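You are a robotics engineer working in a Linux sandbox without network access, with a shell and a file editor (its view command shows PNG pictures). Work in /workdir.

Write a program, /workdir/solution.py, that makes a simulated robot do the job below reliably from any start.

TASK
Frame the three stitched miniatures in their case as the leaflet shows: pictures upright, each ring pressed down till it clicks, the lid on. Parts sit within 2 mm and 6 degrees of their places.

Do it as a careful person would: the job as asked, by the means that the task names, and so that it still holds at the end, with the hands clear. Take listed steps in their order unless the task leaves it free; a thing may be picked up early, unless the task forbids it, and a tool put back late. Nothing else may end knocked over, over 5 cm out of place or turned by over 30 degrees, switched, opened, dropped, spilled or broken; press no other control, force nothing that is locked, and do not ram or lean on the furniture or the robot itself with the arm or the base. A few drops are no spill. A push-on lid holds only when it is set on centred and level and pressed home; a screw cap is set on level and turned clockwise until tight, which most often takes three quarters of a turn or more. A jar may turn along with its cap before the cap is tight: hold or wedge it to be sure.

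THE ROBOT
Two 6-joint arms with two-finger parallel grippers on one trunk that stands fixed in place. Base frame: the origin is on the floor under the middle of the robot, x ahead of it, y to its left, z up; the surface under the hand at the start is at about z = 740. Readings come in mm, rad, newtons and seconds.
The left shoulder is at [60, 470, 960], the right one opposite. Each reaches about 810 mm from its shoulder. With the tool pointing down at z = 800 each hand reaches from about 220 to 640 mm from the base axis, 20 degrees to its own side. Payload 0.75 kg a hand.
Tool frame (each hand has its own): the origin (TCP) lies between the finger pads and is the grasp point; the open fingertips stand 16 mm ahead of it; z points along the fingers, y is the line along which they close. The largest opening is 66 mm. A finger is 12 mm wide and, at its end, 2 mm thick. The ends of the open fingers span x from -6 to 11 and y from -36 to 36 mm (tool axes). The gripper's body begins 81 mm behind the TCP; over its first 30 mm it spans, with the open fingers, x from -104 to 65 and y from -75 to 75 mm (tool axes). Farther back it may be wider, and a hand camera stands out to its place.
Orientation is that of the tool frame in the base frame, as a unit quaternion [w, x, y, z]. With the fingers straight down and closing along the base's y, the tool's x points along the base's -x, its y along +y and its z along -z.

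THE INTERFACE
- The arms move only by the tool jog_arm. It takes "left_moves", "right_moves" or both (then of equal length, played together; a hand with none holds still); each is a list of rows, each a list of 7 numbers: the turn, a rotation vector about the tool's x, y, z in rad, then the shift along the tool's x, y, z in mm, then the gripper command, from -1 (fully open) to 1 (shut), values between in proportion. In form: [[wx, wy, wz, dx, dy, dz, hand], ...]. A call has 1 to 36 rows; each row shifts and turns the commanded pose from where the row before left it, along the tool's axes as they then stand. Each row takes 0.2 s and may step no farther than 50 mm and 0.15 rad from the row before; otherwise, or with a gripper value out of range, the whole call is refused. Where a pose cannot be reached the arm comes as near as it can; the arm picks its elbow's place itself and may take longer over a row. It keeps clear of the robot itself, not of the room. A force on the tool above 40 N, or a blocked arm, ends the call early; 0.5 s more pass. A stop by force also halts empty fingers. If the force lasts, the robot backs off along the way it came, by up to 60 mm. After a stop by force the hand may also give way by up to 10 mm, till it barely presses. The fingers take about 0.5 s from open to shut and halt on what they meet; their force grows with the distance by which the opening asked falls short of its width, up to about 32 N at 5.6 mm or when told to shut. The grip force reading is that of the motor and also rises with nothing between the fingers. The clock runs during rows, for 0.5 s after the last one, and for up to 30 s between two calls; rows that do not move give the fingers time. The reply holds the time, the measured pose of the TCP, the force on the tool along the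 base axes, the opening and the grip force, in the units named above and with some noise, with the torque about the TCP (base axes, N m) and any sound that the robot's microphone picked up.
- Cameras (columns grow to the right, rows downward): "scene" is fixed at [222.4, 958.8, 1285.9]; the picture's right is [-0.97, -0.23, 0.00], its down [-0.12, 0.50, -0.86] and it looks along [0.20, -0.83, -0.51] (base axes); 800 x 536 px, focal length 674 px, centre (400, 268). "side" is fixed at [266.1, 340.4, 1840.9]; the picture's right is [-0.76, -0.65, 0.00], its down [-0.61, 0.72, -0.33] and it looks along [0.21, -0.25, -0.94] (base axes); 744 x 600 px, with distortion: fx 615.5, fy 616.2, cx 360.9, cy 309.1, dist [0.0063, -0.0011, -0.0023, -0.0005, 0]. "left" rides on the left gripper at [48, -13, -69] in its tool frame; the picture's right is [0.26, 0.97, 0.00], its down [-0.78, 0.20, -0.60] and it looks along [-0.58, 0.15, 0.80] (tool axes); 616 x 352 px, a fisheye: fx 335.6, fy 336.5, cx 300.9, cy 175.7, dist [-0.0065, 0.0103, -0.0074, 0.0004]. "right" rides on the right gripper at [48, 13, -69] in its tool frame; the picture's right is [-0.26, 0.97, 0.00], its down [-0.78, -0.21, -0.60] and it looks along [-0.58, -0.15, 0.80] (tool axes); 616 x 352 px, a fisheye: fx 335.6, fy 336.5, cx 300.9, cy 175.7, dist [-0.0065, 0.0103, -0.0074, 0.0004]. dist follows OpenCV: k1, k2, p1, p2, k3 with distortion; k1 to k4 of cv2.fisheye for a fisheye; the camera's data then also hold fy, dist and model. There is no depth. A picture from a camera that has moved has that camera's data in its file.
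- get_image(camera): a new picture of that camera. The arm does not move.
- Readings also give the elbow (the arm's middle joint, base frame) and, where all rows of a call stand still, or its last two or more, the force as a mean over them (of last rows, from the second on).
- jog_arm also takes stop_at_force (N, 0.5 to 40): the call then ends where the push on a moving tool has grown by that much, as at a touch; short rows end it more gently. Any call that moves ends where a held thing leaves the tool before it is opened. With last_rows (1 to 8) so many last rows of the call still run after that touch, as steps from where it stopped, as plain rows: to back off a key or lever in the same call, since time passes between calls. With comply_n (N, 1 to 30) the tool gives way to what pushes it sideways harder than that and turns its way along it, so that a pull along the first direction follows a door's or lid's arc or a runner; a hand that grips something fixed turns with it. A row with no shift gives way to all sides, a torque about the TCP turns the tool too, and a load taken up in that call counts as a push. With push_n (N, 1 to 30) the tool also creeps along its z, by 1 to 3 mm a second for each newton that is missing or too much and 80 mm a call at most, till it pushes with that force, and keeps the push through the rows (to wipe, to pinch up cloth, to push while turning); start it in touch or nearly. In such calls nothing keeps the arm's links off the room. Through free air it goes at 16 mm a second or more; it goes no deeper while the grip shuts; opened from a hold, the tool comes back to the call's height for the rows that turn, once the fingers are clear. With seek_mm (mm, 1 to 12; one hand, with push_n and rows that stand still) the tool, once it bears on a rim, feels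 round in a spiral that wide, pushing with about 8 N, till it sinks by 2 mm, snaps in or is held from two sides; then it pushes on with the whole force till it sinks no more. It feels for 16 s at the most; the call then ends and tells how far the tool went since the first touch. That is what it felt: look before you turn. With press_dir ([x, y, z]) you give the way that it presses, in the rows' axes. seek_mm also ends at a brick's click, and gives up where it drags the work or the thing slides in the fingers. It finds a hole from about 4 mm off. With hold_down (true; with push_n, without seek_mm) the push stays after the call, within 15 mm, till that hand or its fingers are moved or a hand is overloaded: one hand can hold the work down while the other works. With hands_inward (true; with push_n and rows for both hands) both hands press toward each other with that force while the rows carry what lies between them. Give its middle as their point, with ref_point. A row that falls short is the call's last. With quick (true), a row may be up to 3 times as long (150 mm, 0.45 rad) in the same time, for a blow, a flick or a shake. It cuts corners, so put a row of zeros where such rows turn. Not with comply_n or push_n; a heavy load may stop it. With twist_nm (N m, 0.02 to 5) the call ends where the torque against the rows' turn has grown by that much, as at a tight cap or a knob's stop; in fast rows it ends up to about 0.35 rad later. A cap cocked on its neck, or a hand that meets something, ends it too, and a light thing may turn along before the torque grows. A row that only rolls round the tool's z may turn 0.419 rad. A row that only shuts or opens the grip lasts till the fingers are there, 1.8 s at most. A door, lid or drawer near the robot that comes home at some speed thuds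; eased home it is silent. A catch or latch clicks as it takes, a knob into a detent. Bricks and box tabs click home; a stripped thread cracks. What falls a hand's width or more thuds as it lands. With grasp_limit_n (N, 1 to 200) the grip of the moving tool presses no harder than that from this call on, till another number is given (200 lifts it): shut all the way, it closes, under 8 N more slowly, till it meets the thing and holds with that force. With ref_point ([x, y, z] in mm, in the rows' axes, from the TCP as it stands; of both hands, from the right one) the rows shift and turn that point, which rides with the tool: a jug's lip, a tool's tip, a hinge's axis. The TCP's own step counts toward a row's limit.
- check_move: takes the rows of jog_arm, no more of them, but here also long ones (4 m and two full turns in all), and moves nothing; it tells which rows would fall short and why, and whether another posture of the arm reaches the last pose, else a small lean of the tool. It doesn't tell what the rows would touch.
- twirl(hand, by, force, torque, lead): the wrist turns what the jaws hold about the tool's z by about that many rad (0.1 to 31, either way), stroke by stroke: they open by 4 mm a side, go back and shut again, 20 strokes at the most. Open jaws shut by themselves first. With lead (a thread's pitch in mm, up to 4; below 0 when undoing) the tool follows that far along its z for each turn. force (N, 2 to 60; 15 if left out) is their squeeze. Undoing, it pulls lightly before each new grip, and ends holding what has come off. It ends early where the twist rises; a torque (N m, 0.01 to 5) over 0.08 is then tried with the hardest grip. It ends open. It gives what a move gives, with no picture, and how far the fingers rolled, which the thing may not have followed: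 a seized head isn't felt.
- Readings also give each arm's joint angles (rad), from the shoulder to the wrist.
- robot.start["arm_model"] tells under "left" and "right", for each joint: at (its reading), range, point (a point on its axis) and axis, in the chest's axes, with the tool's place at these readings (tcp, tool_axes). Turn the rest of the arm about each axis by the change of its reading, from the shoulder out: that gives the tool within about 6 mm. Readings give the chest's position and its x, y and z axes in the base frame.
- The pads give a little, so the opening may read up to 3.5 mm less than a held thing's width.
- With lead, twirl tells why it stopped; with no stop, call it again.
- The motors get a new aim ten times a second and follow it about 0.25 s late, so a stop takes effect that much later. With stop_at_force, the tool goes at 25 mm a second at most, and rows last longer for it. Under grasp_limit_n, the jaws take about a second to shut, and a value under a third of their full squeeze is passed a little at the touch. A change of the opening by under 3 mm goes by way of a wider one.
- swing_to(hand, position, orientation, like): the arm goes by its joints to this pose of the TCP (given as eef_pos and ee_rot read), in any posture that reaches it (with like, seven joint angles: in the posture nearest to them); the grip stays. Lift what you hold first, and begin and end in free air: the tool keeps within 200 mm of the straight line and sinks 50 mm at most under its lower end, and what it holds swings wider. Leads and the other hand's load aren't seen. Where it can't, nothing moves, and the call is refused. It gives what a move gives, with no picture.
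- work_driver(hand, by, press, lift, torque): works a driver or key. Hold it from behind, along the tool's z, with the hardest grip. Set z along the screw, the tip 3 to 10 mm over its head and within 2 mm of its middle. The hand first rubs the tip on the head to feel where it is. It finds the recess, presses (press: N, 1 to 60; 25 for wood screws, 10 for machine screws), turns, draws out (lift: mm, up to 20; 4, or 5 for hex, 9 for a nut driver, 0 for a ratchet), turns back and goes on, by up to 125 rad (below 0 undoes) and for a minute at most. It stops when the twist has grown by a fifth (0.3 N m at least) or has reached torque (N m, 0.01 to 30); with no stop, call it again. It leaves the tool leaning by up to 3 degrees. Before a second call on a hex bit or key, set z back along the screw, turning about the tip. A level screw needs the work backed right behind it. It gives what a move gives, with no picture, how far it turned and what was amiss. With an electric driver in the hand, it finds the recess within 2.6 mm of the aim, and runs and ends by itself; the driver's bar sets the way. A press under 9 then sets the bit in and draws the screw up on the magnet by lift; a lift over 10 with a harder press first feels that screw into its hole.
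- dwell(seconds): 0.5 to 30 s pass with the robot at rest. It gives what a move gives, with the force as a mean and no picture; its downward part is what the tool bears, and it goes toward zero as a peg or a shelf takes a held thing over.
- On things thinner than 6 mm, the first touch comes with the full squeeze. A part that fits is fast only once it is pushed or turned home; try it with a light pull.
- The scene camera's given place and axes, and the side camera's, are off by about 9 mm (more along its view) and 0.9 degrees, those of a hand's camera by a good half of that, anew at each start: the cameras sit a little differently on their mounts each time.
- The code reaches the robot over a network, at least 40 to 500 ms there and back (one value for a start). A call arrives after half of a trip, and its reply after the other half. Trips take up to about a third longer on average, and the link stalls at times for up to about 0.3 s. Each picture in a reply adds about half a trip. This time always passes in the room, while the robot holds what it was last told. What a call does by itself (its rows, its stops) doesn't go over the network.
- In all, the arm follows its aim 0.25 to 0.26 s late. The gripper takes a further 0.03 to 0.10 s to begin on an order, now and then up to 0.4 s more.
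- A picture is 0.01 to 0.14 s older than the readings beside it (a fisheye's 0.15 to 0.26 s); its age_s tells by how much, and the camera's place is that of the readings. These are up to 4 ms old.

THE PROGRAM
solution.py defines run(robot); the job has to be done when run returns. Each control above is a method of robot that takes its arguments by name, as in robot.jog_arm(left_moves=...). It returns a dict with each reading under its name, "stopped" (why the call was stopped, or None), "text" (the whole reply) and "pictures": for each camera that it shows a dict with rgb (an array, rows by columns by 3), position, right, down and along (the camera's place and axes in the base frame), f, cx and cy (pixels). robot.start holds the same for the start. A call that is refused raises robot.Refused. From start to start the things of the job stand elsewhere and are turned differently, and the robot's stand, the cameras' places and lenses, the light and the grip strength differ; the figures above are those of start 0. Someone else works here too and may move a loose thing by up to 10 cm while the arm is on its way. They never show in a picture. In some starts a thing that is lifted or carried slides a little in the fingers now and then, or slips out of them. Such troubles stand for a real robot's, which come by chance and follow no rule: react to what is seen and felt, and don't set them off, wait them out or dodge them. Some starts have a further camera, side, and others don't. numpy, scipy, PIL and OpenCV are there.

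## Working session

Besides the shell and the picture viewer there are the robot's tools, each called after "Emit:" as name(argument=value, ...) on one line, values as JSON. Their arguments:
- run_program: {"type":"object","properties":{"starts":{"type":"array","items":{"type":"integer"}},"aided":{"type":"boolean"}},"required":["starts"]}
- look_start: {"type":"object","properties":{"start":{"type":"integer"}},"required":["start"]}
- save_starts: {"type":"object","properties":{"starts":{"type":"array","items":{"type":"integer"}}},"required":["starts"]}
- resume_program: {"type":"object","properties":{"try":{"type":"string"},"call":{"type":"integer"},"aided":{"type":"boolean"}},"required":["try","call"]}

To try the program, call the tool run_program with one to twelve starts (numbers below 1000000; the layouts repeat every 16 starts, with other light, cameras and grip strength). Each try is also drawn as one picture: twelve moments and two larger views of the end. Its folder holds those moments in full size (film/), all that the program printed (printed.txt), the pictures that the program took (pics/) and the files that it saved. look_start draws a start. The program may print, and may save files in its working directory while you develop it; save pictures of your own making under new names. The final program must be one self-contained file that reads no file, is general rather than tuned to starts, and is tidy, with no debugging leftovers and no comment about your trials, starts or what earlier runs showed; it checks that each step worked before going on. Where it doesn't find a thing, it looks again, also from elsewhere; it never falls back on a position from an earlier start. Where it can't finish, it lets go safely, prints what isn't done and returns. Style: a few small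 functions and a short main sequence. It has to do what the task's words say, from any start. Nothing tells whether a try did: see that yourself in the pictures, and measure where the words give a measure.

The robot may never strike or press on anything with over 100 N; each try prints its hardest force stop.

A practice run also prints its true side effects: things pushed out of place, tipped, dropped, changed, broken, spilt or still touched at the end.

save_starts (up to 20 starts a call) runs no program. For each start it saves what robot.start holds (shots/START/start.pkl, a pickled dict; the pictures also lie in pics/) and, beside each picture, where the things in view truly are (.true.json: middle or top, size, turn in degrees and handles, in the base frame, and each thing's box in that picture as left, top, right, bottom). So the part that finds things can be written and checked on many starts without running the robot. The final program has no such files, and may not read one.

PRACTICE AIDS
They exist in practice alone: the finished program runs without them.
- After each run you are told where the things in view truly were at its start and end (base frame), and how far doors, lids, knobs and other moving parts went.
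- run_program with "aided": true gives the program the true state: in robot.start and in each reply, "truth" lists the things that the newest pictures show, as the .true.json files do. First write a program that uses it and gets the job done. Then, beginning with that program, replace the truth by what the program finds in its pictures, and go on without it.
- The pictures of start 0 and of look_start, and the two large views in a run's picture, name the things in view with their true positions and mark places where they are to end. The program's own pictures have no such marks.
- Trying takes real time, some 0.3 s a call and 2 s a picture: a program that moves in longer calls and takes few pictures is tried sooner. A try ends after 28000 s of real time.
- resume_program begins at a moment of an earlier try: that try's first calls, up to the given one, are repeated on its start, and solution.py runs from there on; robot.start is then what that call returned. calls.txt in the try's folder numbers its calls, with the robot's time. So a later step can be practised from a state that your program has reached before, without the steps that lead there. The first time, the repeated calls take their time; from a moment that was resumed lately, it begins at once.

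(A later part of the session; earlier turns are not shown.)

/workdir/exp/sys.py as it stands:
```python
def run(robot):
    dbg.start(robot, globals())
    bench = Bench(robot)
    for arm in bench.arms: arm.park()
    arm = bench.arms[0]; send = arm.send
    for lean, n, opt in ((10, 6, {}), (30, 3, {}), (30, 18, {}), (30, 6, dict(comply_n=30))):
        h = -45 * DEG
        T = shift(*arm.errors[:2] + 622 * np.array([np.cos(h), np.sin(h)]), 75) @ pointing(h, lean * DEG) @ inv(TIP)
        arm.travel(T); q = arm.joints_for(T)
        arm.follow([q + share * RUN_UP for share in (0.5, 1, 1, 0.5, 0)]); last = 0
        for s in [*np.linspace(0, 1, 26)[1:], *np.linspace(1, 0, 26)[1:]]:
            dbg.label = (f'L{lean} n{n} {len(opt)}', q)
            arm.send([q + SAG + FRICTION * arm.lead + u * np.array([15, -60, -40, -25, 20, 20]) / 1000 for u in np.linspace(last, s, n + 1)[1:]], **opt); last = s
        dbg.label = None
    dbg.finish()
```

View /workdir/v/a.jpg

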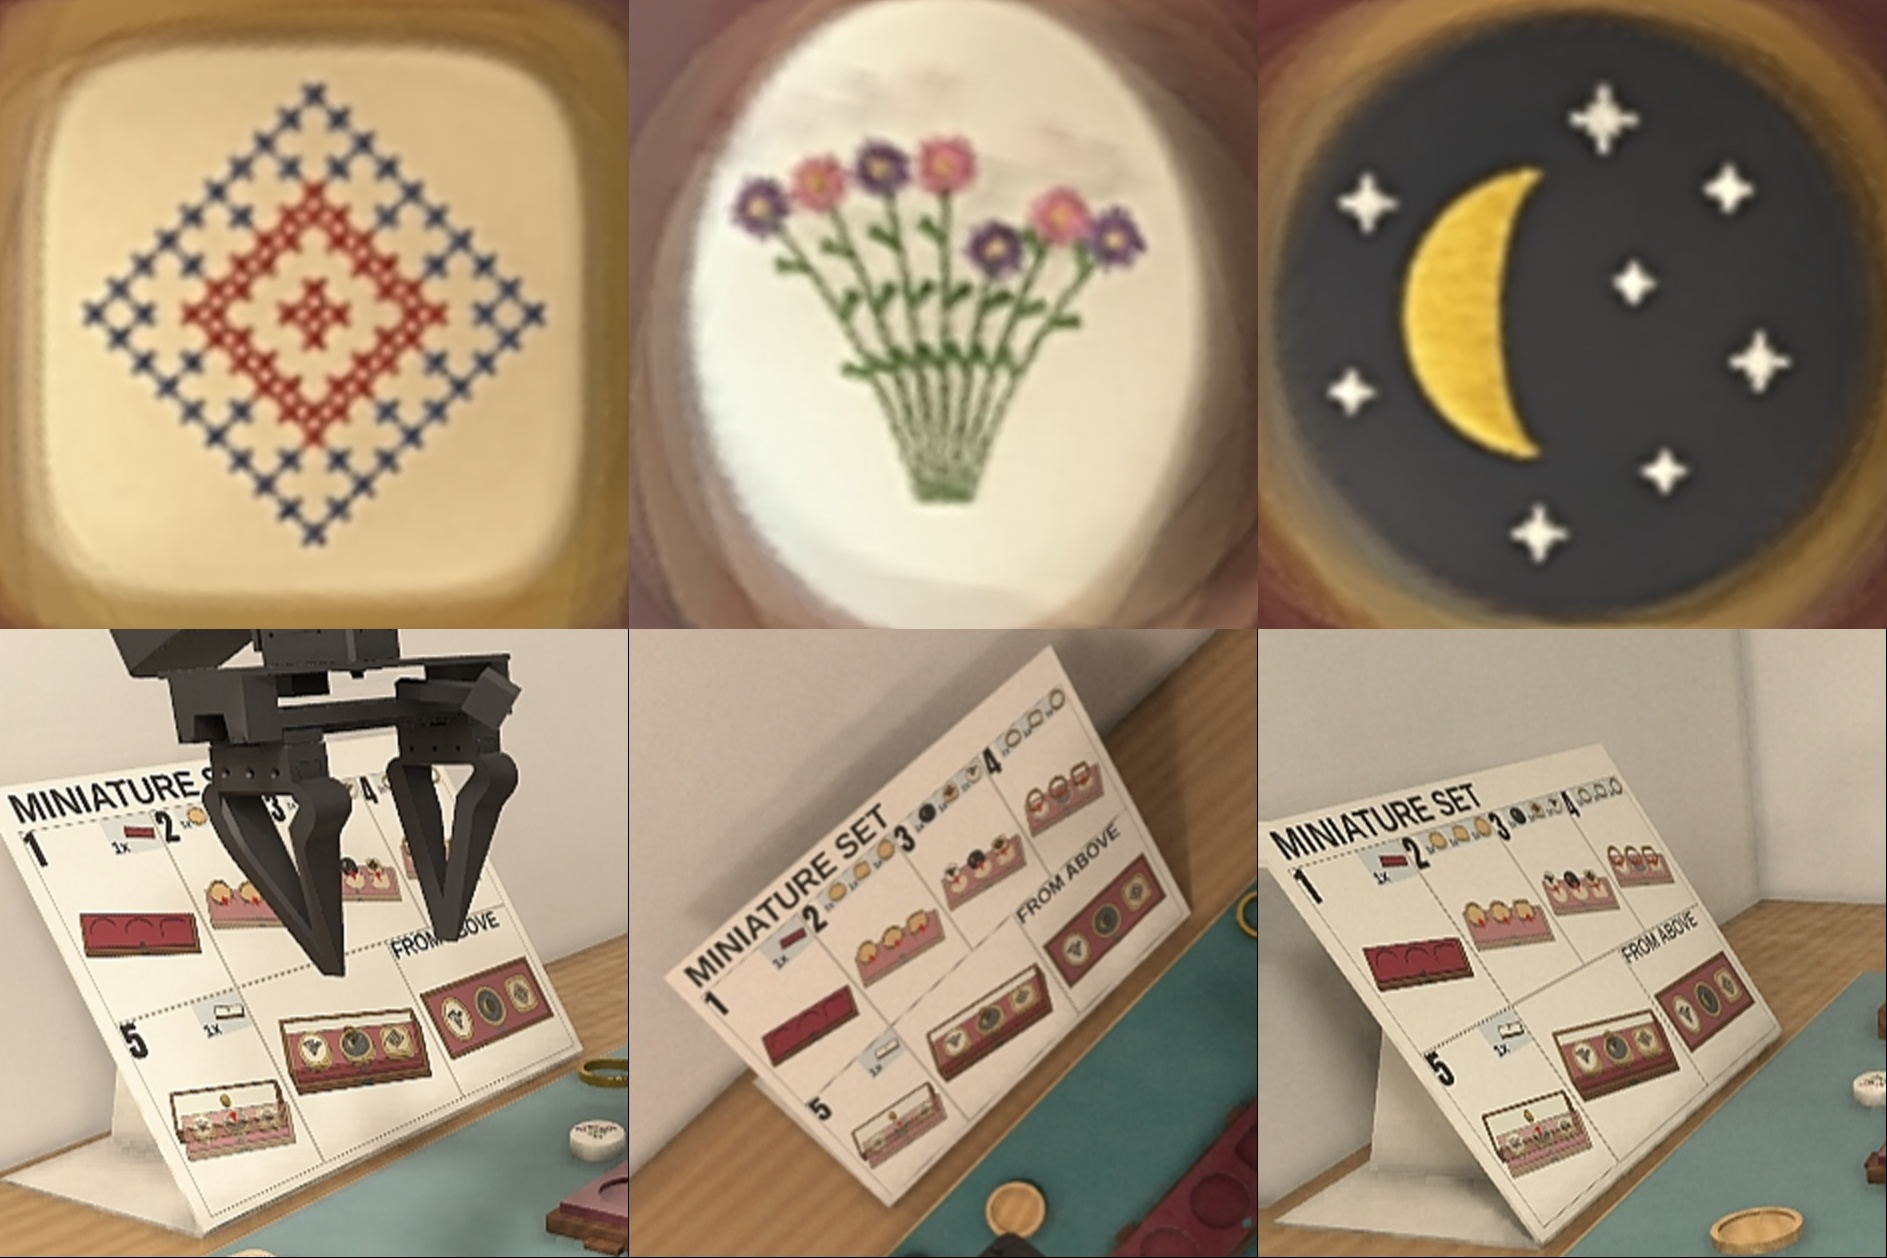

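```bash
cd /workdir; ls; wc -l src/*.py; cat build.py; cat src/f_work.py
```

```text
__pycache__
ba.py
build.py
dev
ed.py
exp
exp6.py
fing.py
fric.py
geo.py
geo2.py
geo3.py
geo4.py
geo5.py
hdr.py
lg.sh
lint.py
mont.py
pics
runs
shots
solution.py
src
src_v1
src_v2
src_v3
st.py
start0
t.py
tips.py
tplan.py
v
  262 src/a_base.py
  193 src/b_things.py
  229 src/c_arm.py
  200 src/d_find.py
   84 src/e_plan.py
  275 src/f_work.py
   19 src/z_main.py
 1262 total
import sys,glob
src=''.join(open(f).read() for f in sorted(glob.glob('/workdir/src/*.py')))
dev=src.replace('\nDEG =','\nimport sys; sys.path.insert(0,"/workdir/dev")\nfrom dbg import dbg\nDEG =',1)
open('/workdir/dev/sol.py','w').write(dev)
a=sys.argv[1:]
if a==['final']: out=''.join(l for l in src.splitlines(True) if '#DBG' not in l)
elif a==['lib']: out=None
else: out=dev+''.join('\n\n'+open(f).read() for f in a)
compile(out or dev,'s','exec')
if out: open('/workdir/solution.py','w').write(out)
import subprocess; subprocess.run(['python3','/workdir/lint.py','/workdir/solution.py' if out else '/workdir/dev/sol.py'])
# ---------------------------------------------------------------- handling a part

SHOULDER = np.eye(6)[1]


def sight(arm, view, part, guesses, reach, sunk=False):
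    """Fits a part that is close to the hand; it may have swivelled between the fingertips."""
    model, tip = part.upper_edges if sunk else part.edges, arm.tool @ TIP
    for angles in ((0, -5, 5), range(-24, 25, 6)):
        swivelled = [tip @ turn(y=angle * DEG) @ inv(tip) @ at for at in guesses for angle in angles]
        fit = view.find(model, swivelled, (5, 5, 3, 4, 4, 4), reach, len(angles))
        if fit.score > 0.7:
            break
    dbg.draw(view, model, fit, part.name)  #DBG
    dbg.tag("sight", part.name, guesses[0], fit.pose, fit.score)  #DBG
    dbg.sc = fit.score  #DBG
    if fit.score < 0.47:
        raise Setback("it is not where it should be")
    part.pose = fit.pose
    return fit.pose


def sight_flat(view, part, case):
    """Corrects the pose of a part that lies flat in the case."""
    level = shift(*part.pose[:2, 3], part.home[2, 3]) @ turn(z=yaw_of(part.pose))
    fit = view.find(part.upper_edges, [case @ level], (1, 1, 0.05, 0.05, 0.05, 1), 4)
    dbg.draw(view, part.upper_edges, fit, part.name)  #DBG
    dbg.flat = (fit.score, fit.length, inv(case) @ fit.pose)  #DBG
    part.pose = inv(case) @ fit.pose if fit.score > 0.5 else level


def sight_case(bench, view, part):
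    """The case's pose in a view, past a part that is in the way."""
    view = view.without(part.bodies())
    model = partial(filled_case_edges, bench.placed())
    fit = view.find(model, [np.eye(4)], (2.5, 2.5, 1.2, 0.5, 0.5, 0.7), 20)
    dbg.draw(view, model, fit, "case")  #DBG
    dbg.tag("case", fit.pose, fit.score)  #DBG
    dbg.case, dbg.flat = (fit.score, fit.pose), ()  #DBG
    if fit.score < 0.4:
        raise Setback("the case is not where it was")
    if part.base:
        sight_flat(view, part.base, fit.pose)
    return fit.pose


def pick(plan, part):
    """Takes hold of a part, checking its place in the fingers before they close."""
    arm, width = plan.arm, span(part, plan.grip)

    def close_enough(slack=1):
        miss = (inv(part.pose) @ arm.tool @ TIP - plan.grip @ TIP)[:3, 3]
        return all(abs(miss) < slack * np.array([1.3, 1.3, 0.6 + 0.1 * (part.height - 8)]))
    arm.anchor()
    arm.opening = min(max(width + 13, 40), 66)
    arm.travel(part.pose @ plan.grip @ shift(z=-32))
    sight(arm, arm.look(), part, [part.pose], 24)
    dbg.log("pre", dbg.sc, part.pose, dbg.true(part.name))  #DBG
    for slack in (1.5, 1.5, 2, 2.5):
        arm.settle(part.pose @ plan.grip, close_enough)
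        sight(arm, arm.look(), part, [part.pose], 10)
        dbg.log("at", dbg.sc, part.pose, (inv(part.pose) @ arm.tool @ TIP - plan.grip @ TIP)[:3, 3])  #DBG
        if close_enough(slack):
            break
    else:
        raise Setback("the fingers do not get round it")
    arm.grip(0)
    held = inv(arm.tool) @ part.pose
    dbg.log("width", arm.width, width, dbg.r[arm.side + "_gripper_force"])  #DBG
    if abs(arm.width + 1.5 - width) > 5:
        let_go(arm)
        raise Setback("the fingers missed it")
    arm.move(shift(z=15) @ arm.tool, pace=8)
    part.pose = arm.tool @ held
    sight(arm, arm.look(), part, [part.pose], 16)
    dbg.log("held", dbg.sc, plan.grip @ inv(arm.tool) @ part.pose, arm.width)  #DBG


def carry(bench, arm, part, goal):
    """Takes a held part to a pose, no higher than what lies on the way demands."""
    held = inv(arm.tool) @ part.pose
    load = np.vstack([BODY, apply(held, part.underside()), apply(held, part.underside(10))])
    for height in range(10, 130, 6):
        ends = [shift(z=max(0, height - at[2, 3])) @ at @ inv(held) for at in (part.pose, goal)]
        tools = np.array([arm.true_pose(q, arm.errors) for q in arm.between(*ends, 10)])
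        if clearance(tools, load, bench.others(part)).min() > 11.5:
            break
    try:
        arm.move(*ends, goal @ inv(held), pace=20)
    finally:
        part.pose = arm.tool @ held


def let_go(arm):
    """Eases off, opens the fingers and draws them up."""
    arm.lead = np.zeros(6)
    arm.follow([inverse(arm.read)])
    arm.grip(arm.width + 12)
    arm.move(shift(z=8) @ arm.tool, shift(z=8) @ arm.tool @ shift(z=-22), pace=8)
    arm.grip(66)


def set_down(bench, arm, part, goal):
    carry(bench, arm, part, shift(z=12) @ goal)
    with suppress(Setback):
        sight(arm, arm.look(), part, [part.pose], 16)
    arm.move(shift(z=-2) @ goal @ inv(part.pose) @ arm.tool, pace=4)
    part.pose = goal
    let_go(arm)


class Seating:
    """Brings a held part home, going by pictures that show both."""

    def __init__(self, bench, plan, part):
        self.bench, self.arm, self.part, self.home = bench, plan.arm, part, plan.goal
        self.held, self.goal = inv(plan.arm.tool) @ part.pose, plan.goal

    def measure(self):
        arm, part, view = self.arm, self.part, self.arm.look()
        sunk = self.miss()[2] < part.depth
        self.held = inv(arm.tool) @ sight(arm, view, part, [arm.tool @ self.held], 16, sunk)
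        self.goal = sight_case(self.bench, view, part) @ (part.base.offset() if part.base else np.eye(4)) @ self.home
        dbg.log("  M", sys._getframe(1).f_code.co_name, dbg.sc, np.r_[self.miss()[:3], self.miss()[3:] / DEG], "p%.1f" % apply(inv(self.held), [[x, y * arm.width / 2, 16.35] for x in (-0.5, 10.5) for y in (-1, 1)])[:, 2].min(), "F", np.array(arm.force), "case", *dbg.case, *dbg.flat, dbg.true(part.name))  #DBG

    def miss(self):
        """The part's shift and turn from its home."""
        at = self.arm.tool @ self.held
        return np.r_[(at - self.goal)[:3, 3], vector_of(at @ inv(self.goal))[3:]]

    def is_in(self):
        """Whether it has sunk on all sides, or has begun to sink right in the middle."""
        aside, up, depth = norm(self.miss()[:2]), self.miss()[2], self.part.depth
        highest = self.part.highest(inv(self.goal) @ self.arm.tool @ self.held)
        return aside < 2.5 and highest < 0.8 * depth or aside < 0.4 and up < 0.8 * depth

    def line_up(self):
        """Holds it just over its home, so that lowering the shoulder alone takes it in."""
        arm = self.arm
        for slack in (0.45, 0.6, 0.9):
            entry = shift(z=self.part.depth) @ self.goal
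            if arm.strain(entry @ inv(self.held), STEADY_BEND) > 4:
                raise Setback("it has slipped in the fingers")
            hover = arm.true_pose(arm.joints_for(entry @ inv(self.held)) - 0.007 * SHOULDER, arm.errors)
            fall = (hover @ self.held - entry)[:3, 3]

            def close_enough(more=0):
                miss = self.miss()[:3] - [0, 0, self.part.depth]
                return norm(miss - fall * miss[2] / fall[2]) < slack + more and 0.7 < miss[2] < 8
            arm.settle(hover, close_enough)
            self.measure()
            if close_enough(0.3):
                break
        if not close_enough(3):
            raise Setback("it does not get over its home")
        return 0.007 * SHOULDER * (self.miss()[2] - self.part.depth + 0.5) / fall[2]

    def enter(self):
        """Lowers it lightly; where it catches on the rim, slides it toward the middle."""
        arm, down = self.arm, self.line_up()
        arm.lead *= SHOULDER
        arm.follow(inverse(arm.read) + np.outer([0.3, 0.6, 1], down))
        arm.nudge(self.held, np.outer([0.5, 1], [0, 0, -2, 0]))
        self.measure()
        for _ in range(4):
            if self.is_in():
                break
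            x, y, _, _, _, yaw = -self.miss()
            way, shares = unit(np.array([x, y])), np.linspace(0, 1, 17)[1:]
            arm.nudge(self.held, np.outer(shares, [x + 0.7 * way[0], y + 0.7 * way[1], -0.7, yaw])
                      + np.outer(np.sin(4 * np.pi * shares), [-0.8 * way[1], 0.8 * way[0], 0, 0]))
            self.measure()
        return self.is_in()

    def press(self):
        """Lowers it the rest of the way, and presses a ring or the lid home."""
        arm, part = self.arm, self.part
        force = 25 if part.has_to_click else 12 if part.kind == "lid" else 0
        arm.nudge(self.held, np.outer(np.linspace(0.2, 1, 5), [0, 0, -self.miss()[2], 0]))
        dbg.log("  home", self.miss()[:3], np.array(arm.force))  #DBG
        for _ in range(12 if force else 0):
            if arm.snaps or arm.force[2] > force:
                break
            arm.nudge(self.held, [[0.7, 0, -0.5, 0], [0, 0.7, -1, 0], [-0.7, 0, -1.5, 0], [0, -0.7, -2, 0], [0, 0, -2, 0]])
            dbg.log("  press", self.miss()[:3], np.array(arm.force))  #DBG
        self.measure()  #DBG


def seat(bench, plan, part):
    """Takes a held part to its home, works it in and lets go."""
    arm, arm.snaps = plan.arm, 0
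    carry(bench, arm, part, shift(z=part.depth + 12) @ plan.goal)
    seating = Seating(bench, plan, part)
    try:
        seating.measure()
        if not any(seating.enter() for _ in range(3)):
            raise Setback("it does not go in")
        seating.press()
    finally:
        part.pose = arm.tool @ seating.held
        if arm.snaps and part.has_to_click:
            part.has_to_click, part.base, part.depth = False, None, part.base.base.depth
    let_go(arm)


def lies_right(bench, arm, view, part):
    """Whether a view shows a part flat in its home and turned the right way."""
    home = inv(part.offset()) @ part.pose
    sight(arm, view, part, [part.pose, home], 12, True)
    case = sight_case(bench, view, part)
    part.pose = inv(case) @ part.pose
    miss = inv(home) @ part.pose
    dbg.log("RELEASED", part.name, dbg.sc, miss, "hi", part.highest(miss), dbg.true(part.name))  #DBG
    if norm(miss[:2, 3]) > 2.2 or abs(part.highest(miss)) > 1.2 + part.height / 13 or abs(yaw_of(miss)) > 4.5 * DEG:
        return False
    sight_flat(view, part, case)
    return True


def is_home(bench, part):
    """Whether two views out of three, from different sides, show that a part lies right."""
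    spot, votes = part.home[:3, 3], []
    for roll in (0, 70, -70) if norm(part.pose[:3, 3] - spot) < 8 and not part.has_to_click else ():
        if votes not in ([True] * 2, [False] * 2):
            votes.append(lies_right(bench, bench.nearest_arm(spot), bench.close_view(spot, part, roll=roll), part))
    return sum(votes) >= 2


def advance(bench, part):
    """Takes a part to its home, or to a stopover on the way. Tells whether it is home."""
    bench.find(part)
    if is_home(bench, part):
        return True
    plan = choose_plan(bench, part)
    arm = bench.use(plan.arm)
    pick(plan, part)
    if not BASE.holds(plan.goal[:3, 3]):
        set_down(bench, arm, part, plan.goal)
        return False
    seat(bench, plan, part)
    return lies_right(bench, arm, arm.look(), part) and not part.has_to_click


def recover(bench, part):
    """Lays aside what a hand still holds, frees the hands and looks after the case."""
    for arm in bench.arms:
        with suppress(Setback):
            if arm.opening == 0 and arm.width > 8:
                grip, stops = inv(part.pose) @ arm.tool, np.array([*stopovers(bench, part), part.home])
                costs = arm.strain(stops @ grip, STEADY_BEND) + 0.02 * np.arange(len(stops))
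                costs += np.maximum(11 - clearance(stops @ grip, BODY, bench.others(part)), 0)
                set_down(bench, arm, part, stops[costs.argmin()])
        with suppress(Setback):
            if arm.opening == 0 or (arm.tool @ TIP)[2, 3] < 65 and arm.opening < 66:
                let_go(arm)
    with suppress(Setback):
        bench.follow_case()


def put_in(bench, part):
    """Tries till a part is home. Returns what stood in the way, if it never gets there."""
    trouble = "it does not lie right"
    for _ in range(10):
        try:
            dbg.save(bench, part.name)  #DBG
            part.done = advance(bench, part)
        except Setback as setback:
            dbg.log("SETBACK", setback)  #DBG
            trouble = str(setback)
            recover(bench, part)
        if part.done:
            return None
    return trouble
```

```bash
cd /workdir; cat src/a_base.py src/b_things.py src/z_main.py
```

```text
"""Frames three stitched miniatures in their case and puts the lid on.

Poses are 4x4 matrices in mm. They are given in the case's frame unless named otherwise: its
origin lies on the mat under the middle of the case, x points away from the robot (the way
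that is "up" in the pictures), y to the left and z up. A part's origin is the middle of its
underside. Things are located by fitting their edges in the hand cameras' pictures.
"""
from collections import namedtuple
from contextlib import suppress
from copy import copy
from functools import cache, partial
from itertools import product

import cv2
import numpy as np
from numpy.linalg import inv, norm
from scipy.ndimage import gaussian_filter1d
from scipy.optimize import least_squares, linprog
from scipy.spatial.transform import Rotation

DEG = np.pi / 180


class Setback(Exception):
    """A step did not work out, and has to be looked at afresh."""


# ---------------------------------------------------------------- geometry

def pose(*vector):
    """The pose of a shift (x, y, z) and a rotation vector."""
    matrix = np.eye(4)
    matrix[:3, 3] = vector[:3]
    if len(vector) > 3:
        matrix[:3, :3] = cv2.Rodrigues(np.array(vector[3:], float))[0]
    return matrix


def shift(x=0, y=0, z=0):
    return pose(x, y, z)


def turn(x=0, y=0, z=0):
    return pose(0, 0, 0, x, y, z)


def vector_of(matrix):
    return np.r_[matrix[:3, 3], Rotation.from_matrix(matrix[:3, :3]).as_rotvec()]


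def apply(matrix, points):
    return np.asarray(points) @ matrix[:3, :3].T + matrix[:3, 3]


def unit(v):
    return v / (norm(v, axis=-1, keepdims=True) + 1e-12)


def yaw_of(matrix):
    return np.arctan2(matrix[1, 0] - matrix[0, 1], matrix[0, 0] + matrix[1, 1])


def line(a, b, gap=2.4):
    """Points along a straight edge; like all edges, rows of a place and a direction."""
    a, b = np.array(a, float), np.array(b, float)
    count = max(2, round(norm(b - a) / gap))
    points = a + np.outer((np.arange(count) + 0.5) / count, b - a)
    return np.c_[points, np.tile(unit(b - a), (count, 1))]


def moved(at, edges):
    return np.c_[apply(at, edges[:, :3]), edges[:, 3:] @ at[:3, :3].T]


def facing(edges, eye):
    """Those edges of an outline whose outer wall is turned toward the eye."""
    return edges[(np.cross(edges[:, 3:], [0, 0, 1]) * unit(eye - edges[:, :3])).sum(1) > 0.12]


def seen_at(edges, eye, z):
    """Where the lines of sight to the edges pass the height z."""
    points = edges[:, :3]
    return points + (eye - points) * (z - points[:, 2:]) / (eye[2] - points[:, 2:])


class Outline:
    """A superellipse with half sizes a and b; without a power, a rectangle."""

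    def __init__(self, a, b, power=None, x=0, y=0):
        self.half, self.power, self.middle = np.array([a, b], float), power, np.array([x, y])

    def grown(self, by):
        return Outline(*(self.half + by), self.power, *self.middle)

    def holds(self, points):
        return norm((points[..., :2] - self.middle) / self.half, self.power or np.inf, -1) < 1

    def edges(self, z=0, count=72):
        if not self.power:
            ends = [[*self.middle + self.half * s, z] for s in ((1, 1), (-1, 1), (-1, -1), (1, -1))]
            return np.vstack([line(ends[i - 1], ends[i]) for i in range(4)])
        angles = np.arange(count) * 2 * np.pi / count
        ways = np.c_[np.cos(angles), np.sin(angles)]
        points = self.middle + self.half * ways / norm(ways, self.power, 1)[:, None]
        out = unit(np.sign(ways) * abs(ways) ** (self.power - 1) / self.half)
        return np.c_[points, 0 * angles + z, -out[:, 1], out[:, 0], 0 * angles]

    def hollow(self, top, floor, eye):
        """The edges that show of a hollow with this outline."""
        low = self.edges(floor)
        return np.vstack([self.edges(top), low[self.grown(-1.2).holds(seen_at(low, eye, top))]])


# ---------------------------------------------------------------- pictures

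def sample(image, pixels):
    flat = pixels.reshape(-1, 2).astype(np.float32)
    table = np.pad(flat, ((0, 1024 - len(flat) % 1024), (0, 0))).reshape(-1, 1024, 2)
    values = cv2.remap(image, table, None, cv2.INTER_LINEAR, borderMode=cv2.BORDER_REPLICATE)
    channels = image.shape[2:]
    return values.reshape(-1, *channels)[:len(flat)].reshape(*pixels.shape[:-1], *channels)


def opponent(rgb):
    """Brightness and two colour differences."""
    return rgb @ np.array([[1 / 3, 1 / 3, 1 / 3], [1, -1, 0], [0, 0.8, -0.8]], np.float32).T


def edge_maps(image, blur=1.3):
    """How clearly an edge passes each pixel, for 12 directions across the edge."""
    smooth = cv2.GaussianBlur(image, (0, 0), blur)
    light = cv2.GaussianBlur(image[..., 0], (0, 0), 4) + 25
    gx, gy = cv2.Sobel(smooth, -1, 1, 0) / 8, cv2.Sobel(smooth, -1, 0, 1) / 8
    xx, xy, yy = [(a * b).sum(2) / light ** 2 for a, b in ((gx, gx), (gx, gy), (gy, gy))]
    energy, maps = xx + yy + 1e-9, []
    for angle in np.arange(12) * np.pi / 12:
        c, s = float(np.cos(angle)), float(np.sin(angle))
        share = np.square((xx * c * c + 2 * xy * c * s + yy * s * s) / energy)
        maps.append(cv2.GaussianBlur(share * share * energy / (energy + 0.02 ** 2), (0, 0), 1))
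    return np.array(maps)


class View:
    """A fisheye picture, the camera's pose and the pixels that nothing hides."""

    def __init__(self, picture, camera):
        self.camera, self.dist = camera, [*picture["dist"][::-1], 1]
        self.focal = np.array([picture["f"], picture["fy"]])
        self.centre = np.array([picture["cx"], picture["cy"]])
        self.rgb = picture["rgb"].astype(np.float32)
        self.image, self.maps, self.faint, self.white = opponent(self.rgb), None, 0.03, 0
        self.clear = np.pad(np.ones(np.array(self.rgb.shape[:2]) - 6, np.float32), 3)

    @property
    def eye(self):
        return self.camera[:3, 3]

    def pixels(self, points):
        local = apply(inv(self.camera), points)
        angle = np.arctan2(norm(local[..., :2], axis=-1), local[..., 2])
        bent = angle * np.polyval(self.dist, np.minimum(angle ** 2, 1.6))
        return self.centre + self.focal * unit(local[..., :2]) * bent[..., None]

    def rays(self, pixels):
        flat = (np.asarray(pixels) - self.centre) / self.focal
        bent = norm(flat, axis=-1, keepdims=True)
        angle = bent / np.polyval(self.dist, bent ** 2)
        local = np.concatenate([unit(flat) * np.sin(angle), np.cos(angle)], -1)
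        return local @ self.camera[:3, :3].T

    def shows(self, pixels):
        return sample(self.clear, pixels) > 0.99

    def without(self, bodies):
        """This view less what the convex bodies, each given by its corners, cover."""
        rest = copy(self)
        rest.clear = self.clear.copy()
        for corners in bodies:
            hull = cv2.convexHull(np.round(self.pixels(corners)).astype(np.int32))
            cv2.fillConvexPoly(rest.clear, hull, 0)
            cv2.polylines(rest.clear, [hull], True, 0, 6)
        return rest

    def colours(self, points):
        """The logarithms of green, of red over green and of green over blue."""
        r, g, b = np.moveaxis(np.log(sample(self.rgb, self.pixels(points)) + 4), -1, 0)
        return np.stack([g, r - g, g - b], -1) - self.white

    def trace(self, model, at):
        """The model's edges in sight: points, pixels, normals and the length each stands for."""
        edges = model(apply(inv(at), self.eye))
        points = apply(at, edges[:, :3])
        pixels = self.pixels(points)
        along = unit(self.pixels(apply(at, edges[:, :3] + 0.2 * edges[:, 3:])) - pixels)
        length = np.minimum(norm(pixels - np.roll(pixels, 1, 0), axis=1), 4) / 4
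        keep = self.shows(pixels)
        return points[keep], pixels[keep], (along[:, ::-1] * [-1, 1])[keep], length[keep]

    def match(self, pixels, normals, doubt):
        """How far along each normal the likeliest edge lies, and how sure that is."""
        steps = np.arange(-np.ceil(2.5 * doubt) - 2, np.ceil(2.5 * doubt) + 2.1, 0.5)
        across = pixels[:, None] + steps[:, None] * normals[:, None]
        side = (normals[:, ::-1] * [1, -1])[:, None]
        profile = sum(sample(self.image, across + k * side) for k in (-1.5, 0, 1.5)) / 3
        slope = norm(gaussian_filter1d(profile, 1.4, axis=1, order=1), axis=2)
        slope = 2 * slope / (profile[..., 0].mean(1, keepdims=True) + 25)
        a, b, c = slope[:, :-2], slope[:, 1:-1], slope[:, 2:]
        peak = (b > a) & (b >= c) & self.shows(across[:, 1:-1])
        offset = steps[1:-1] + peak * 0.25 * (a - c) / np.minimum(a - 2 * b + c, -1e-9)
        weight = (peak * b ** 2 / (b ** 2 + self.faint ** 2)) ** 2
        weight = weight * np.exp(-0.5 * (offset / doubt) ** 2)
        best = np.arange(len(pixels)), weight.argmax(1)
        return offset[best], weight[best] ** 2 / (weight.sum(1) + 1e-6)

    def slide(self, model, at, reach):
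        """The best match, and its pose, up to reach pixels across the line of sight."""
        points, pixels, normals, length = self.trace(model, at)
        if length.sum() < 10:
            return 0, at
        if self.maps is None:
            self.maps = edge_maps(self.image)
        some = np.diff(np.floor(np.cumsum(length) * min(1, 250 / length.sum())), prepend=0) > 0
        way = np.round(np.arctan2(*normals[some].T[::-1]) / np.pi * 12).astype(int) % 12
        moves = np.mgrid[-reach:reach + 1:2, -reach:reach + 1:2].reshape(2, -1).T
        spots = np.round(pixels[some]).astype(int) + moves[:, None]
        x, y = np.moveaxis(np.clip(spots, 0, np.array(self.clear.shape[::-1]) - 1), -1, 0)
        scores = np.where(self.clear[y, x] > 0, self.maps[way, y, x], 0.2).mean(1)
        before, after = self.rays([pixels.mean(0), pixels.mean(0) + moves[scores.argmax()]])
        return scores.max(), pose(*(after - before) * norm(points.mean(0) - self.eye)) @ at

    def find(self, model, guesses, leeway, reach, tries=3):
        """The best fit that starts from one of the most promising guesses."""
        starts = sorted(((*self.slide(model, at, reach), at) for at in guesses), key=lambda s: -s[0])
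        fits = [Fit(self, model, at, leeway, start) for _, start, at in starts[:tries]]
        return max(fits, key=lambda fit: fit.score)


class Fit:
    """The pose, near a guess, at which a model's edges lie on those in a view.

    leeway is the guess's likely error, in its own axes: shifts in mm, then turns in degrees.
    score is the share of the edges in sight that was found, less a little for straying.
    """

    def __init__(self, view, model, guess, leeway, start):
        self.pose = start
        prior = np.diag(1 / (np.array(leeway) * [1, 1, 1, DEG, DEG, DEG]) ** 2)
        for doubt in (4, 3, 2.5, 2, 1.5, 1, 1, 1):
            points, pixels, normals, length = view.trace(model, self.pose)
            offset, sure = view.match(pixels, normals, doubt)
            moved = view.pixels(points + 0.1 * self.pose[:3, :3].T[:, None])
            slopes = 10 * ((moved - pixels) * normals).sum(2).T
            slopes = np.c_[slopes, np.cross(apply(inv(self.pose), points), slopes)]
            weighted = slopes.T * sure * length * 2 / doubt ** 2
            self.firmness = weighted @ slopes + prior
            pull = weighted @ offset - prior @ vector_of(inv(guess) @ self.pose)
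            self.pose = self.pose @ pose(*np.linalg.solve(self.firmness, pull))
        self.length = length.sum()
        stray = vector_of(inv(guess) @ self.pose)
        self.score = sure @ length / (self.length + 3) - 0.004 * stray @ prior @ stray


# ---------------------------------------------------------------- the things

TABLE, BASE_TOP, POCKET_FLOOR, VELVET_TOP = -9, 11, 15, 19
FRAME_HEIGHT, FRAME_WALL, BACK_FLOOR = 7.95, 4.75, 5
BOARD, MAT = Outline(165, 390, x=40), Outline(160.7, 384.6, x=40)
BASE, VELVET = Outline(44.5, 110.5), Outline(38, 103.85)
TABS = [Outline(54, 10, y=77.5), Outline(54, 10, y=-77.5), Outline(10, 120)]
LEAFLET = Outline(100, 225, x=325)
SHAPES = {"oval": (29, 24, 2), "round": (27, 27, 2), "square": (25, 25, 4.4)}
POCKETS = {shape: Outline(*SHAPES[shape], y=y).grown(0.65) for shape, y in zip(SHAPES, (68, 0, -68))}

FLOWERS = [(7.4, 12.7), (9, 8.7), (10.15, 4.3), (10.5, -0.3), (4.5, -3.7), (6.7, -8.3), (5.25, -12)]
STARS = [(13.5, -2.1), (8.65, -10.9), (2.2, -4.3), (-3.4, -13), (-11.1, -6.4), (-15.3, 2.4),
         (7.7, 14.3), (-5.4, 15.4)]
MOTIFS = {
    "posy": [Outline(1.9, 1.9, 2, *at).edges(0, 8) for at in FLOWERS],
    "moon": [Outline(1.15, 1.15, 2, *at).edges(0, 6) for at in STARS]
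    + [Outline(10.5, bulge, 2, y=0.5).edges(0, 40)[3:18] for bulge in (11.4, 4.55)],
    "sampler": [line([size * a, 0, 0], [0, size * b, 0], size / 4)
                for size, a, b in product((6.05, 9.1, 16.15), (-1, 1), (-1, 1))],
}


def case_edges(eye):
    foot, step = facing(BASE.edges(0), eye), BASE.edges(BASE_TOP)
    return np.vstack([
        foot[~np.any([tab.grown(4).holds(foot) for tab in TABS], 0)],
        step[~VELVET.grown(1).holds(seen_at(step, eye, VELVET_TOP))],
        facing(VELVET.edges(BASE_TOP), eye), VELVET.edges(VELVET_TOP),
        *[pocket.hollow(VELVET_TOP, POCKET_FLOOR, eye) for pocket in POCKETS.values()]])


def filled_case_edges(parts, eye):
    """The edges of the case that the parts in it leave in sight, and the rims of the rings."""
    edges = case_edges(eye)
    for part in parts:
        for z in (VELVET_TOP, part.pose[2, 3] + part.height):
            edges = edges[~part.outline.grown(2).holds(apply(inv(part.pose), seen_at(edges, eye, z)))]
    rings = [part for part in parts if part.kind == "ring"]
    return np.vstack([edges] + [moved(ring.pose, ring.outline.edges(ring.height)) for ring in rings])


def board_edges(parts, eye):
    return np.vstack([filled_case_edges(parts, eye), MAT.edges(0)[::2]])


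class Part:
    """A thing to put in. It sinks by depth into its home and fits there in so many ways.

    pinch is the height at which the fingertips take it, and pose is where it was seen last.
    """

    def __init__(self, name, outline, height, home, depth, ways, pinch):
        self.name, self.outline, self.handle, self.height = name, outline, outline, height
        self.home, self.depth, self.ways, self.pinch = home, depth, ways, pinch
        self.pose, self.base, self.done, self.window, self.has_to_click = None, None, False, 0, False

    def bodies(self):
        """Convex bodies, by their corners, that cover what it hides."""
        rim = self.outline.edges(0)[:, :3]
        for piece in np.array_split(np.arange(len(rim)), 24):
            points = rim[np.r_[piece[0] - 1, piece]]
            points = np.vstack([points, points * [*self.window / self.outline.half, 1]])
            yield apply(self.pose, np.vstack([points, points + [0, 0, self.height]]))

    def surface(self, points):
        """The height of its top over points in its own frame."""
        return np.where(self.outline.holds(points), self.height, -np.inf)

    def colour_fits(self, view, at):
        return np.median(view.colours(apply(at, self.outline.grown(-3).edges(self.height)[:, :3])) @ [0, 1, -1]) < 0.45

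    def underside(self, margin=0):
        sizes = np.linspace(1, max(0.1, np.min(self.window / self.outline.half)), 4)
        return np.vstack([self.outline.grown(margin).edges(0, 36)[:, :3] * size for size in sizes])

    def highest(self, at):
        """The height of the highest point of its underside, in a pose."""
        return apply(at, self.outline.edges(0)[:, :3])[:, 2].max()

    def upper_edges(self, eye):
        """The edges that still show when it has sunk into its home."""
        edges = self.edges(eye)
        return edges[edges[:, 2] > 0]

    def yaws(self):
        """Turns about the vertical that cover all the ways in which it can look."""
        return np.arange(0, 2 * np.pi / self.ways, 4 / self.outline.half.max())

    def offset(self):
        """The small move that takes its home to where it lies."""
        step = 2 * np.pi / self.ways
        return self.pose @ inv(self.home @ turn(z=round(yaw_of(self.pose) / step) * step))


class Frame(Part):
    """A frame's wooden back, or its brass ring, which has no floor."""

    def __init__(self, shape, kind, level, depth, floor):
        home = shift(*POCKETS[shape].middle, level)
        ways = {"oval": 2, "round": 720, "square": 4}[shape]
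        super().__init__(f"{shape} {kind}", Outline(*SHAPES[shape]), FRAME_HEIGHT, home, depth, ways,
                         3.7 if floor else 2.5)
        self.kind, self.floor, self.inner = kind, floor, self.outline.grown(-FRAME_WALL)
        self.window, self.has_to_click = 0 if floor else self.inner.half, not floor

    def edges(self, eye):
        return np.vstack([self.outline.edges(self.height), facing(self.outline.edges(0), eye),
                          self.inner.hollow(self.height, self.floor, eye)])

    def colour_fits(self, view, at):
        rim = np.median(view.colours(apply(at, self.inner.grown(2.3).edges(self.height)[:, :3])), 0)
        walls = np.vstack([facing(self.outline.edges(4), apply(inv(at), view.eye)),
                           facing(self.inner.edges(6) * [1, 1, 1, -1, -1, -1], apply(inv(at), view.eye))])
        wall = np.median(view.colours(apply(at, walls[:, :3])), 0) if len(walls) else rim
        self.col = np.r_[rim, wall] * 10  #DBG
        return rim[1] - rim[2] < 0.45 and (max(rim[2], wall[2] - 0.1) > 0.45) == (self.kind == "ring")

    def surface(self, points):
        return np.where(self.inner.holds(points), self.floor or -np.inf, super().surface(points))


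class Miniature(Part):
    kind = "miniature"

    def __init__(self, shape, name, ways):
        home = shift(*POCKETS[shape].middle, POCKET_FLOOR + BACK_FLOOR)
        super().__init__(name, Outline(*SHAPES[shape]).grown(-5), 13, home, 3, ways, 5.5)
        self.motif = moved(shift(z=13.2), np.vstack(MOTIFS[name]))

    def edges(self, eye):
        """The stitching and the silhouette, which runs over the rounded shoulder or the foot."""
        foot, wide, high = self.outline.edges(0), 2.3, 2.7
        out, up = np.cross(foot[:, 3:], [0, 0, 1]), np.array([0, 0, 1])
        core = foot[:, :3] - wide * out + (self.height - high) * up
        u, v = ((eye - core) * out).sum(1, keepdims=True) / wide, (eye - core)[:, 2:] / high
        angle = np.arctan2(-u, v) - 1 / np.hypot(u, v)
        shoulder = core + wide * np.cos(angle) * out + high * np.sin(angle) * up
        return np.vstack([np.c_[np.where(angle > 0, shoulder, foot[:, :3]), foot[:, 3:]], self.motif])


class Lid(Part):
    kind = "lid"

    def __init__(self):
        super().__init__("lid", BASE, 28.5, shift(z=BASE_TOP), VELVET_TOP - BASE_TOP, 2, 35)
        self.handle, self.inner = Outline(7.7, 7.7, 2), BASE.grown(-6)
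        self.window = self.inner.half

    def edges(self, eye):
        return np.vstack([BASE.edges(self.height), facing(BASE.edges(0), eye),
                          self.inner.hollow(self.height, 0, eye), self.handle.edges(48.5, 24)])

    def surface(self, points):
        return np.where(self.handle.grown(20).holds(points), 49, super().surface(points) + 3)


def kit():
    """The parts, in the order of the leaflet."""
    backs = [Frame(shape, "back", POCKET_FLOOR, VELVET_TOP - POCKET_FLOOR, BACK_FLOOR) for shape in SHAPES]
    miniatures = [Miniature("oval", "posy", 1), Miniature("round", "moon", 1), Miniature("square", "sampler", 4)]
    rings = [Frame(shape, "ring", POCKET_FLOOR + FRAME_HEIGHT, 9, 0) for shape in SHAPES]
    for back, miniature, ring in zip(backs, miniatures, rings):
        miniature.base, ring.base = back, miniature
    return [*backs, *miniatures, *rings, Lid()]


def ground(points, parts=()):
    """The height of whatever lies highest at each point."""
    z = np.full(points.shape[:-1], TABLE)
    for outlines, top in (([BOARD], 0), (TABS, 5), ([BASE], BASE_TOP), ([VELVET], VELVET_TOP),
                          (POCKETS.values(), POCKET_FLOOR)):
        z[np.any([outline.holds(points) for outline in outlines], 0)] = top
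    z = np.where(LEAFLET.holds(points), TABLE + 1.75 * (points[..., 0] - 225), z)
    for part in parts:
        local = (points[..., :2] - part.pose[:2, 3]) @ turn(z=yaw_of(part.pose))[:2, :2]
        z = np.maximum(z, part.surface(local) + local @ part.pose[2, :2] + part.pose[2, 3])
    return z


def resting_poses(part, spot, others):
    """The ways in which a part can lie near a spot: flat, or tipped over an edge."""
    poses = []
    for nudge in ((0, 0), (7, 0), (-7, 0), (0, 7), (0, -7)):
        points = part.underside()
        heights = ground(points + [*np.add(spot[:2], nudge), 0], others)
        a, b, z = linprog([0, 0, 1], -points - [0, 0, 1], -heights, bounds=(None, None)).x
        at = pose(*spot[:2], z, np.arctan(b), -np.arctan(a), 0)
        if all(norm((at[2] - other[2]) * [25, 25, 0, 1]) > 2 for other in poses):
            poses.append(at)
    return poses


def run(robot):
    dbg.start(robot, globals())  #DBG
    bench = Bench(robot)
    try:
        for arm in bench.arms:
            arm.park()
        for arm in bench.arms:
            calibrate(arm)
        bench.search(bench.parts, (0, -5000, 0))
        for part in bench.parts:
            if trouble := put_in(bench, part):
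                raise Setback(f"{part.name}: {trouble}")
        print("The three miniatures are framed and the lid is on.")
    except Setback as setback:
        print(f"Stopped ({setback}). Not in place:", ", ".join(part.name for part in bench.parts if not part.done))
    for arm in bench.arms:
        with suppress(Setback):
            arm.park()
    dbg.finish()  #DBG
```

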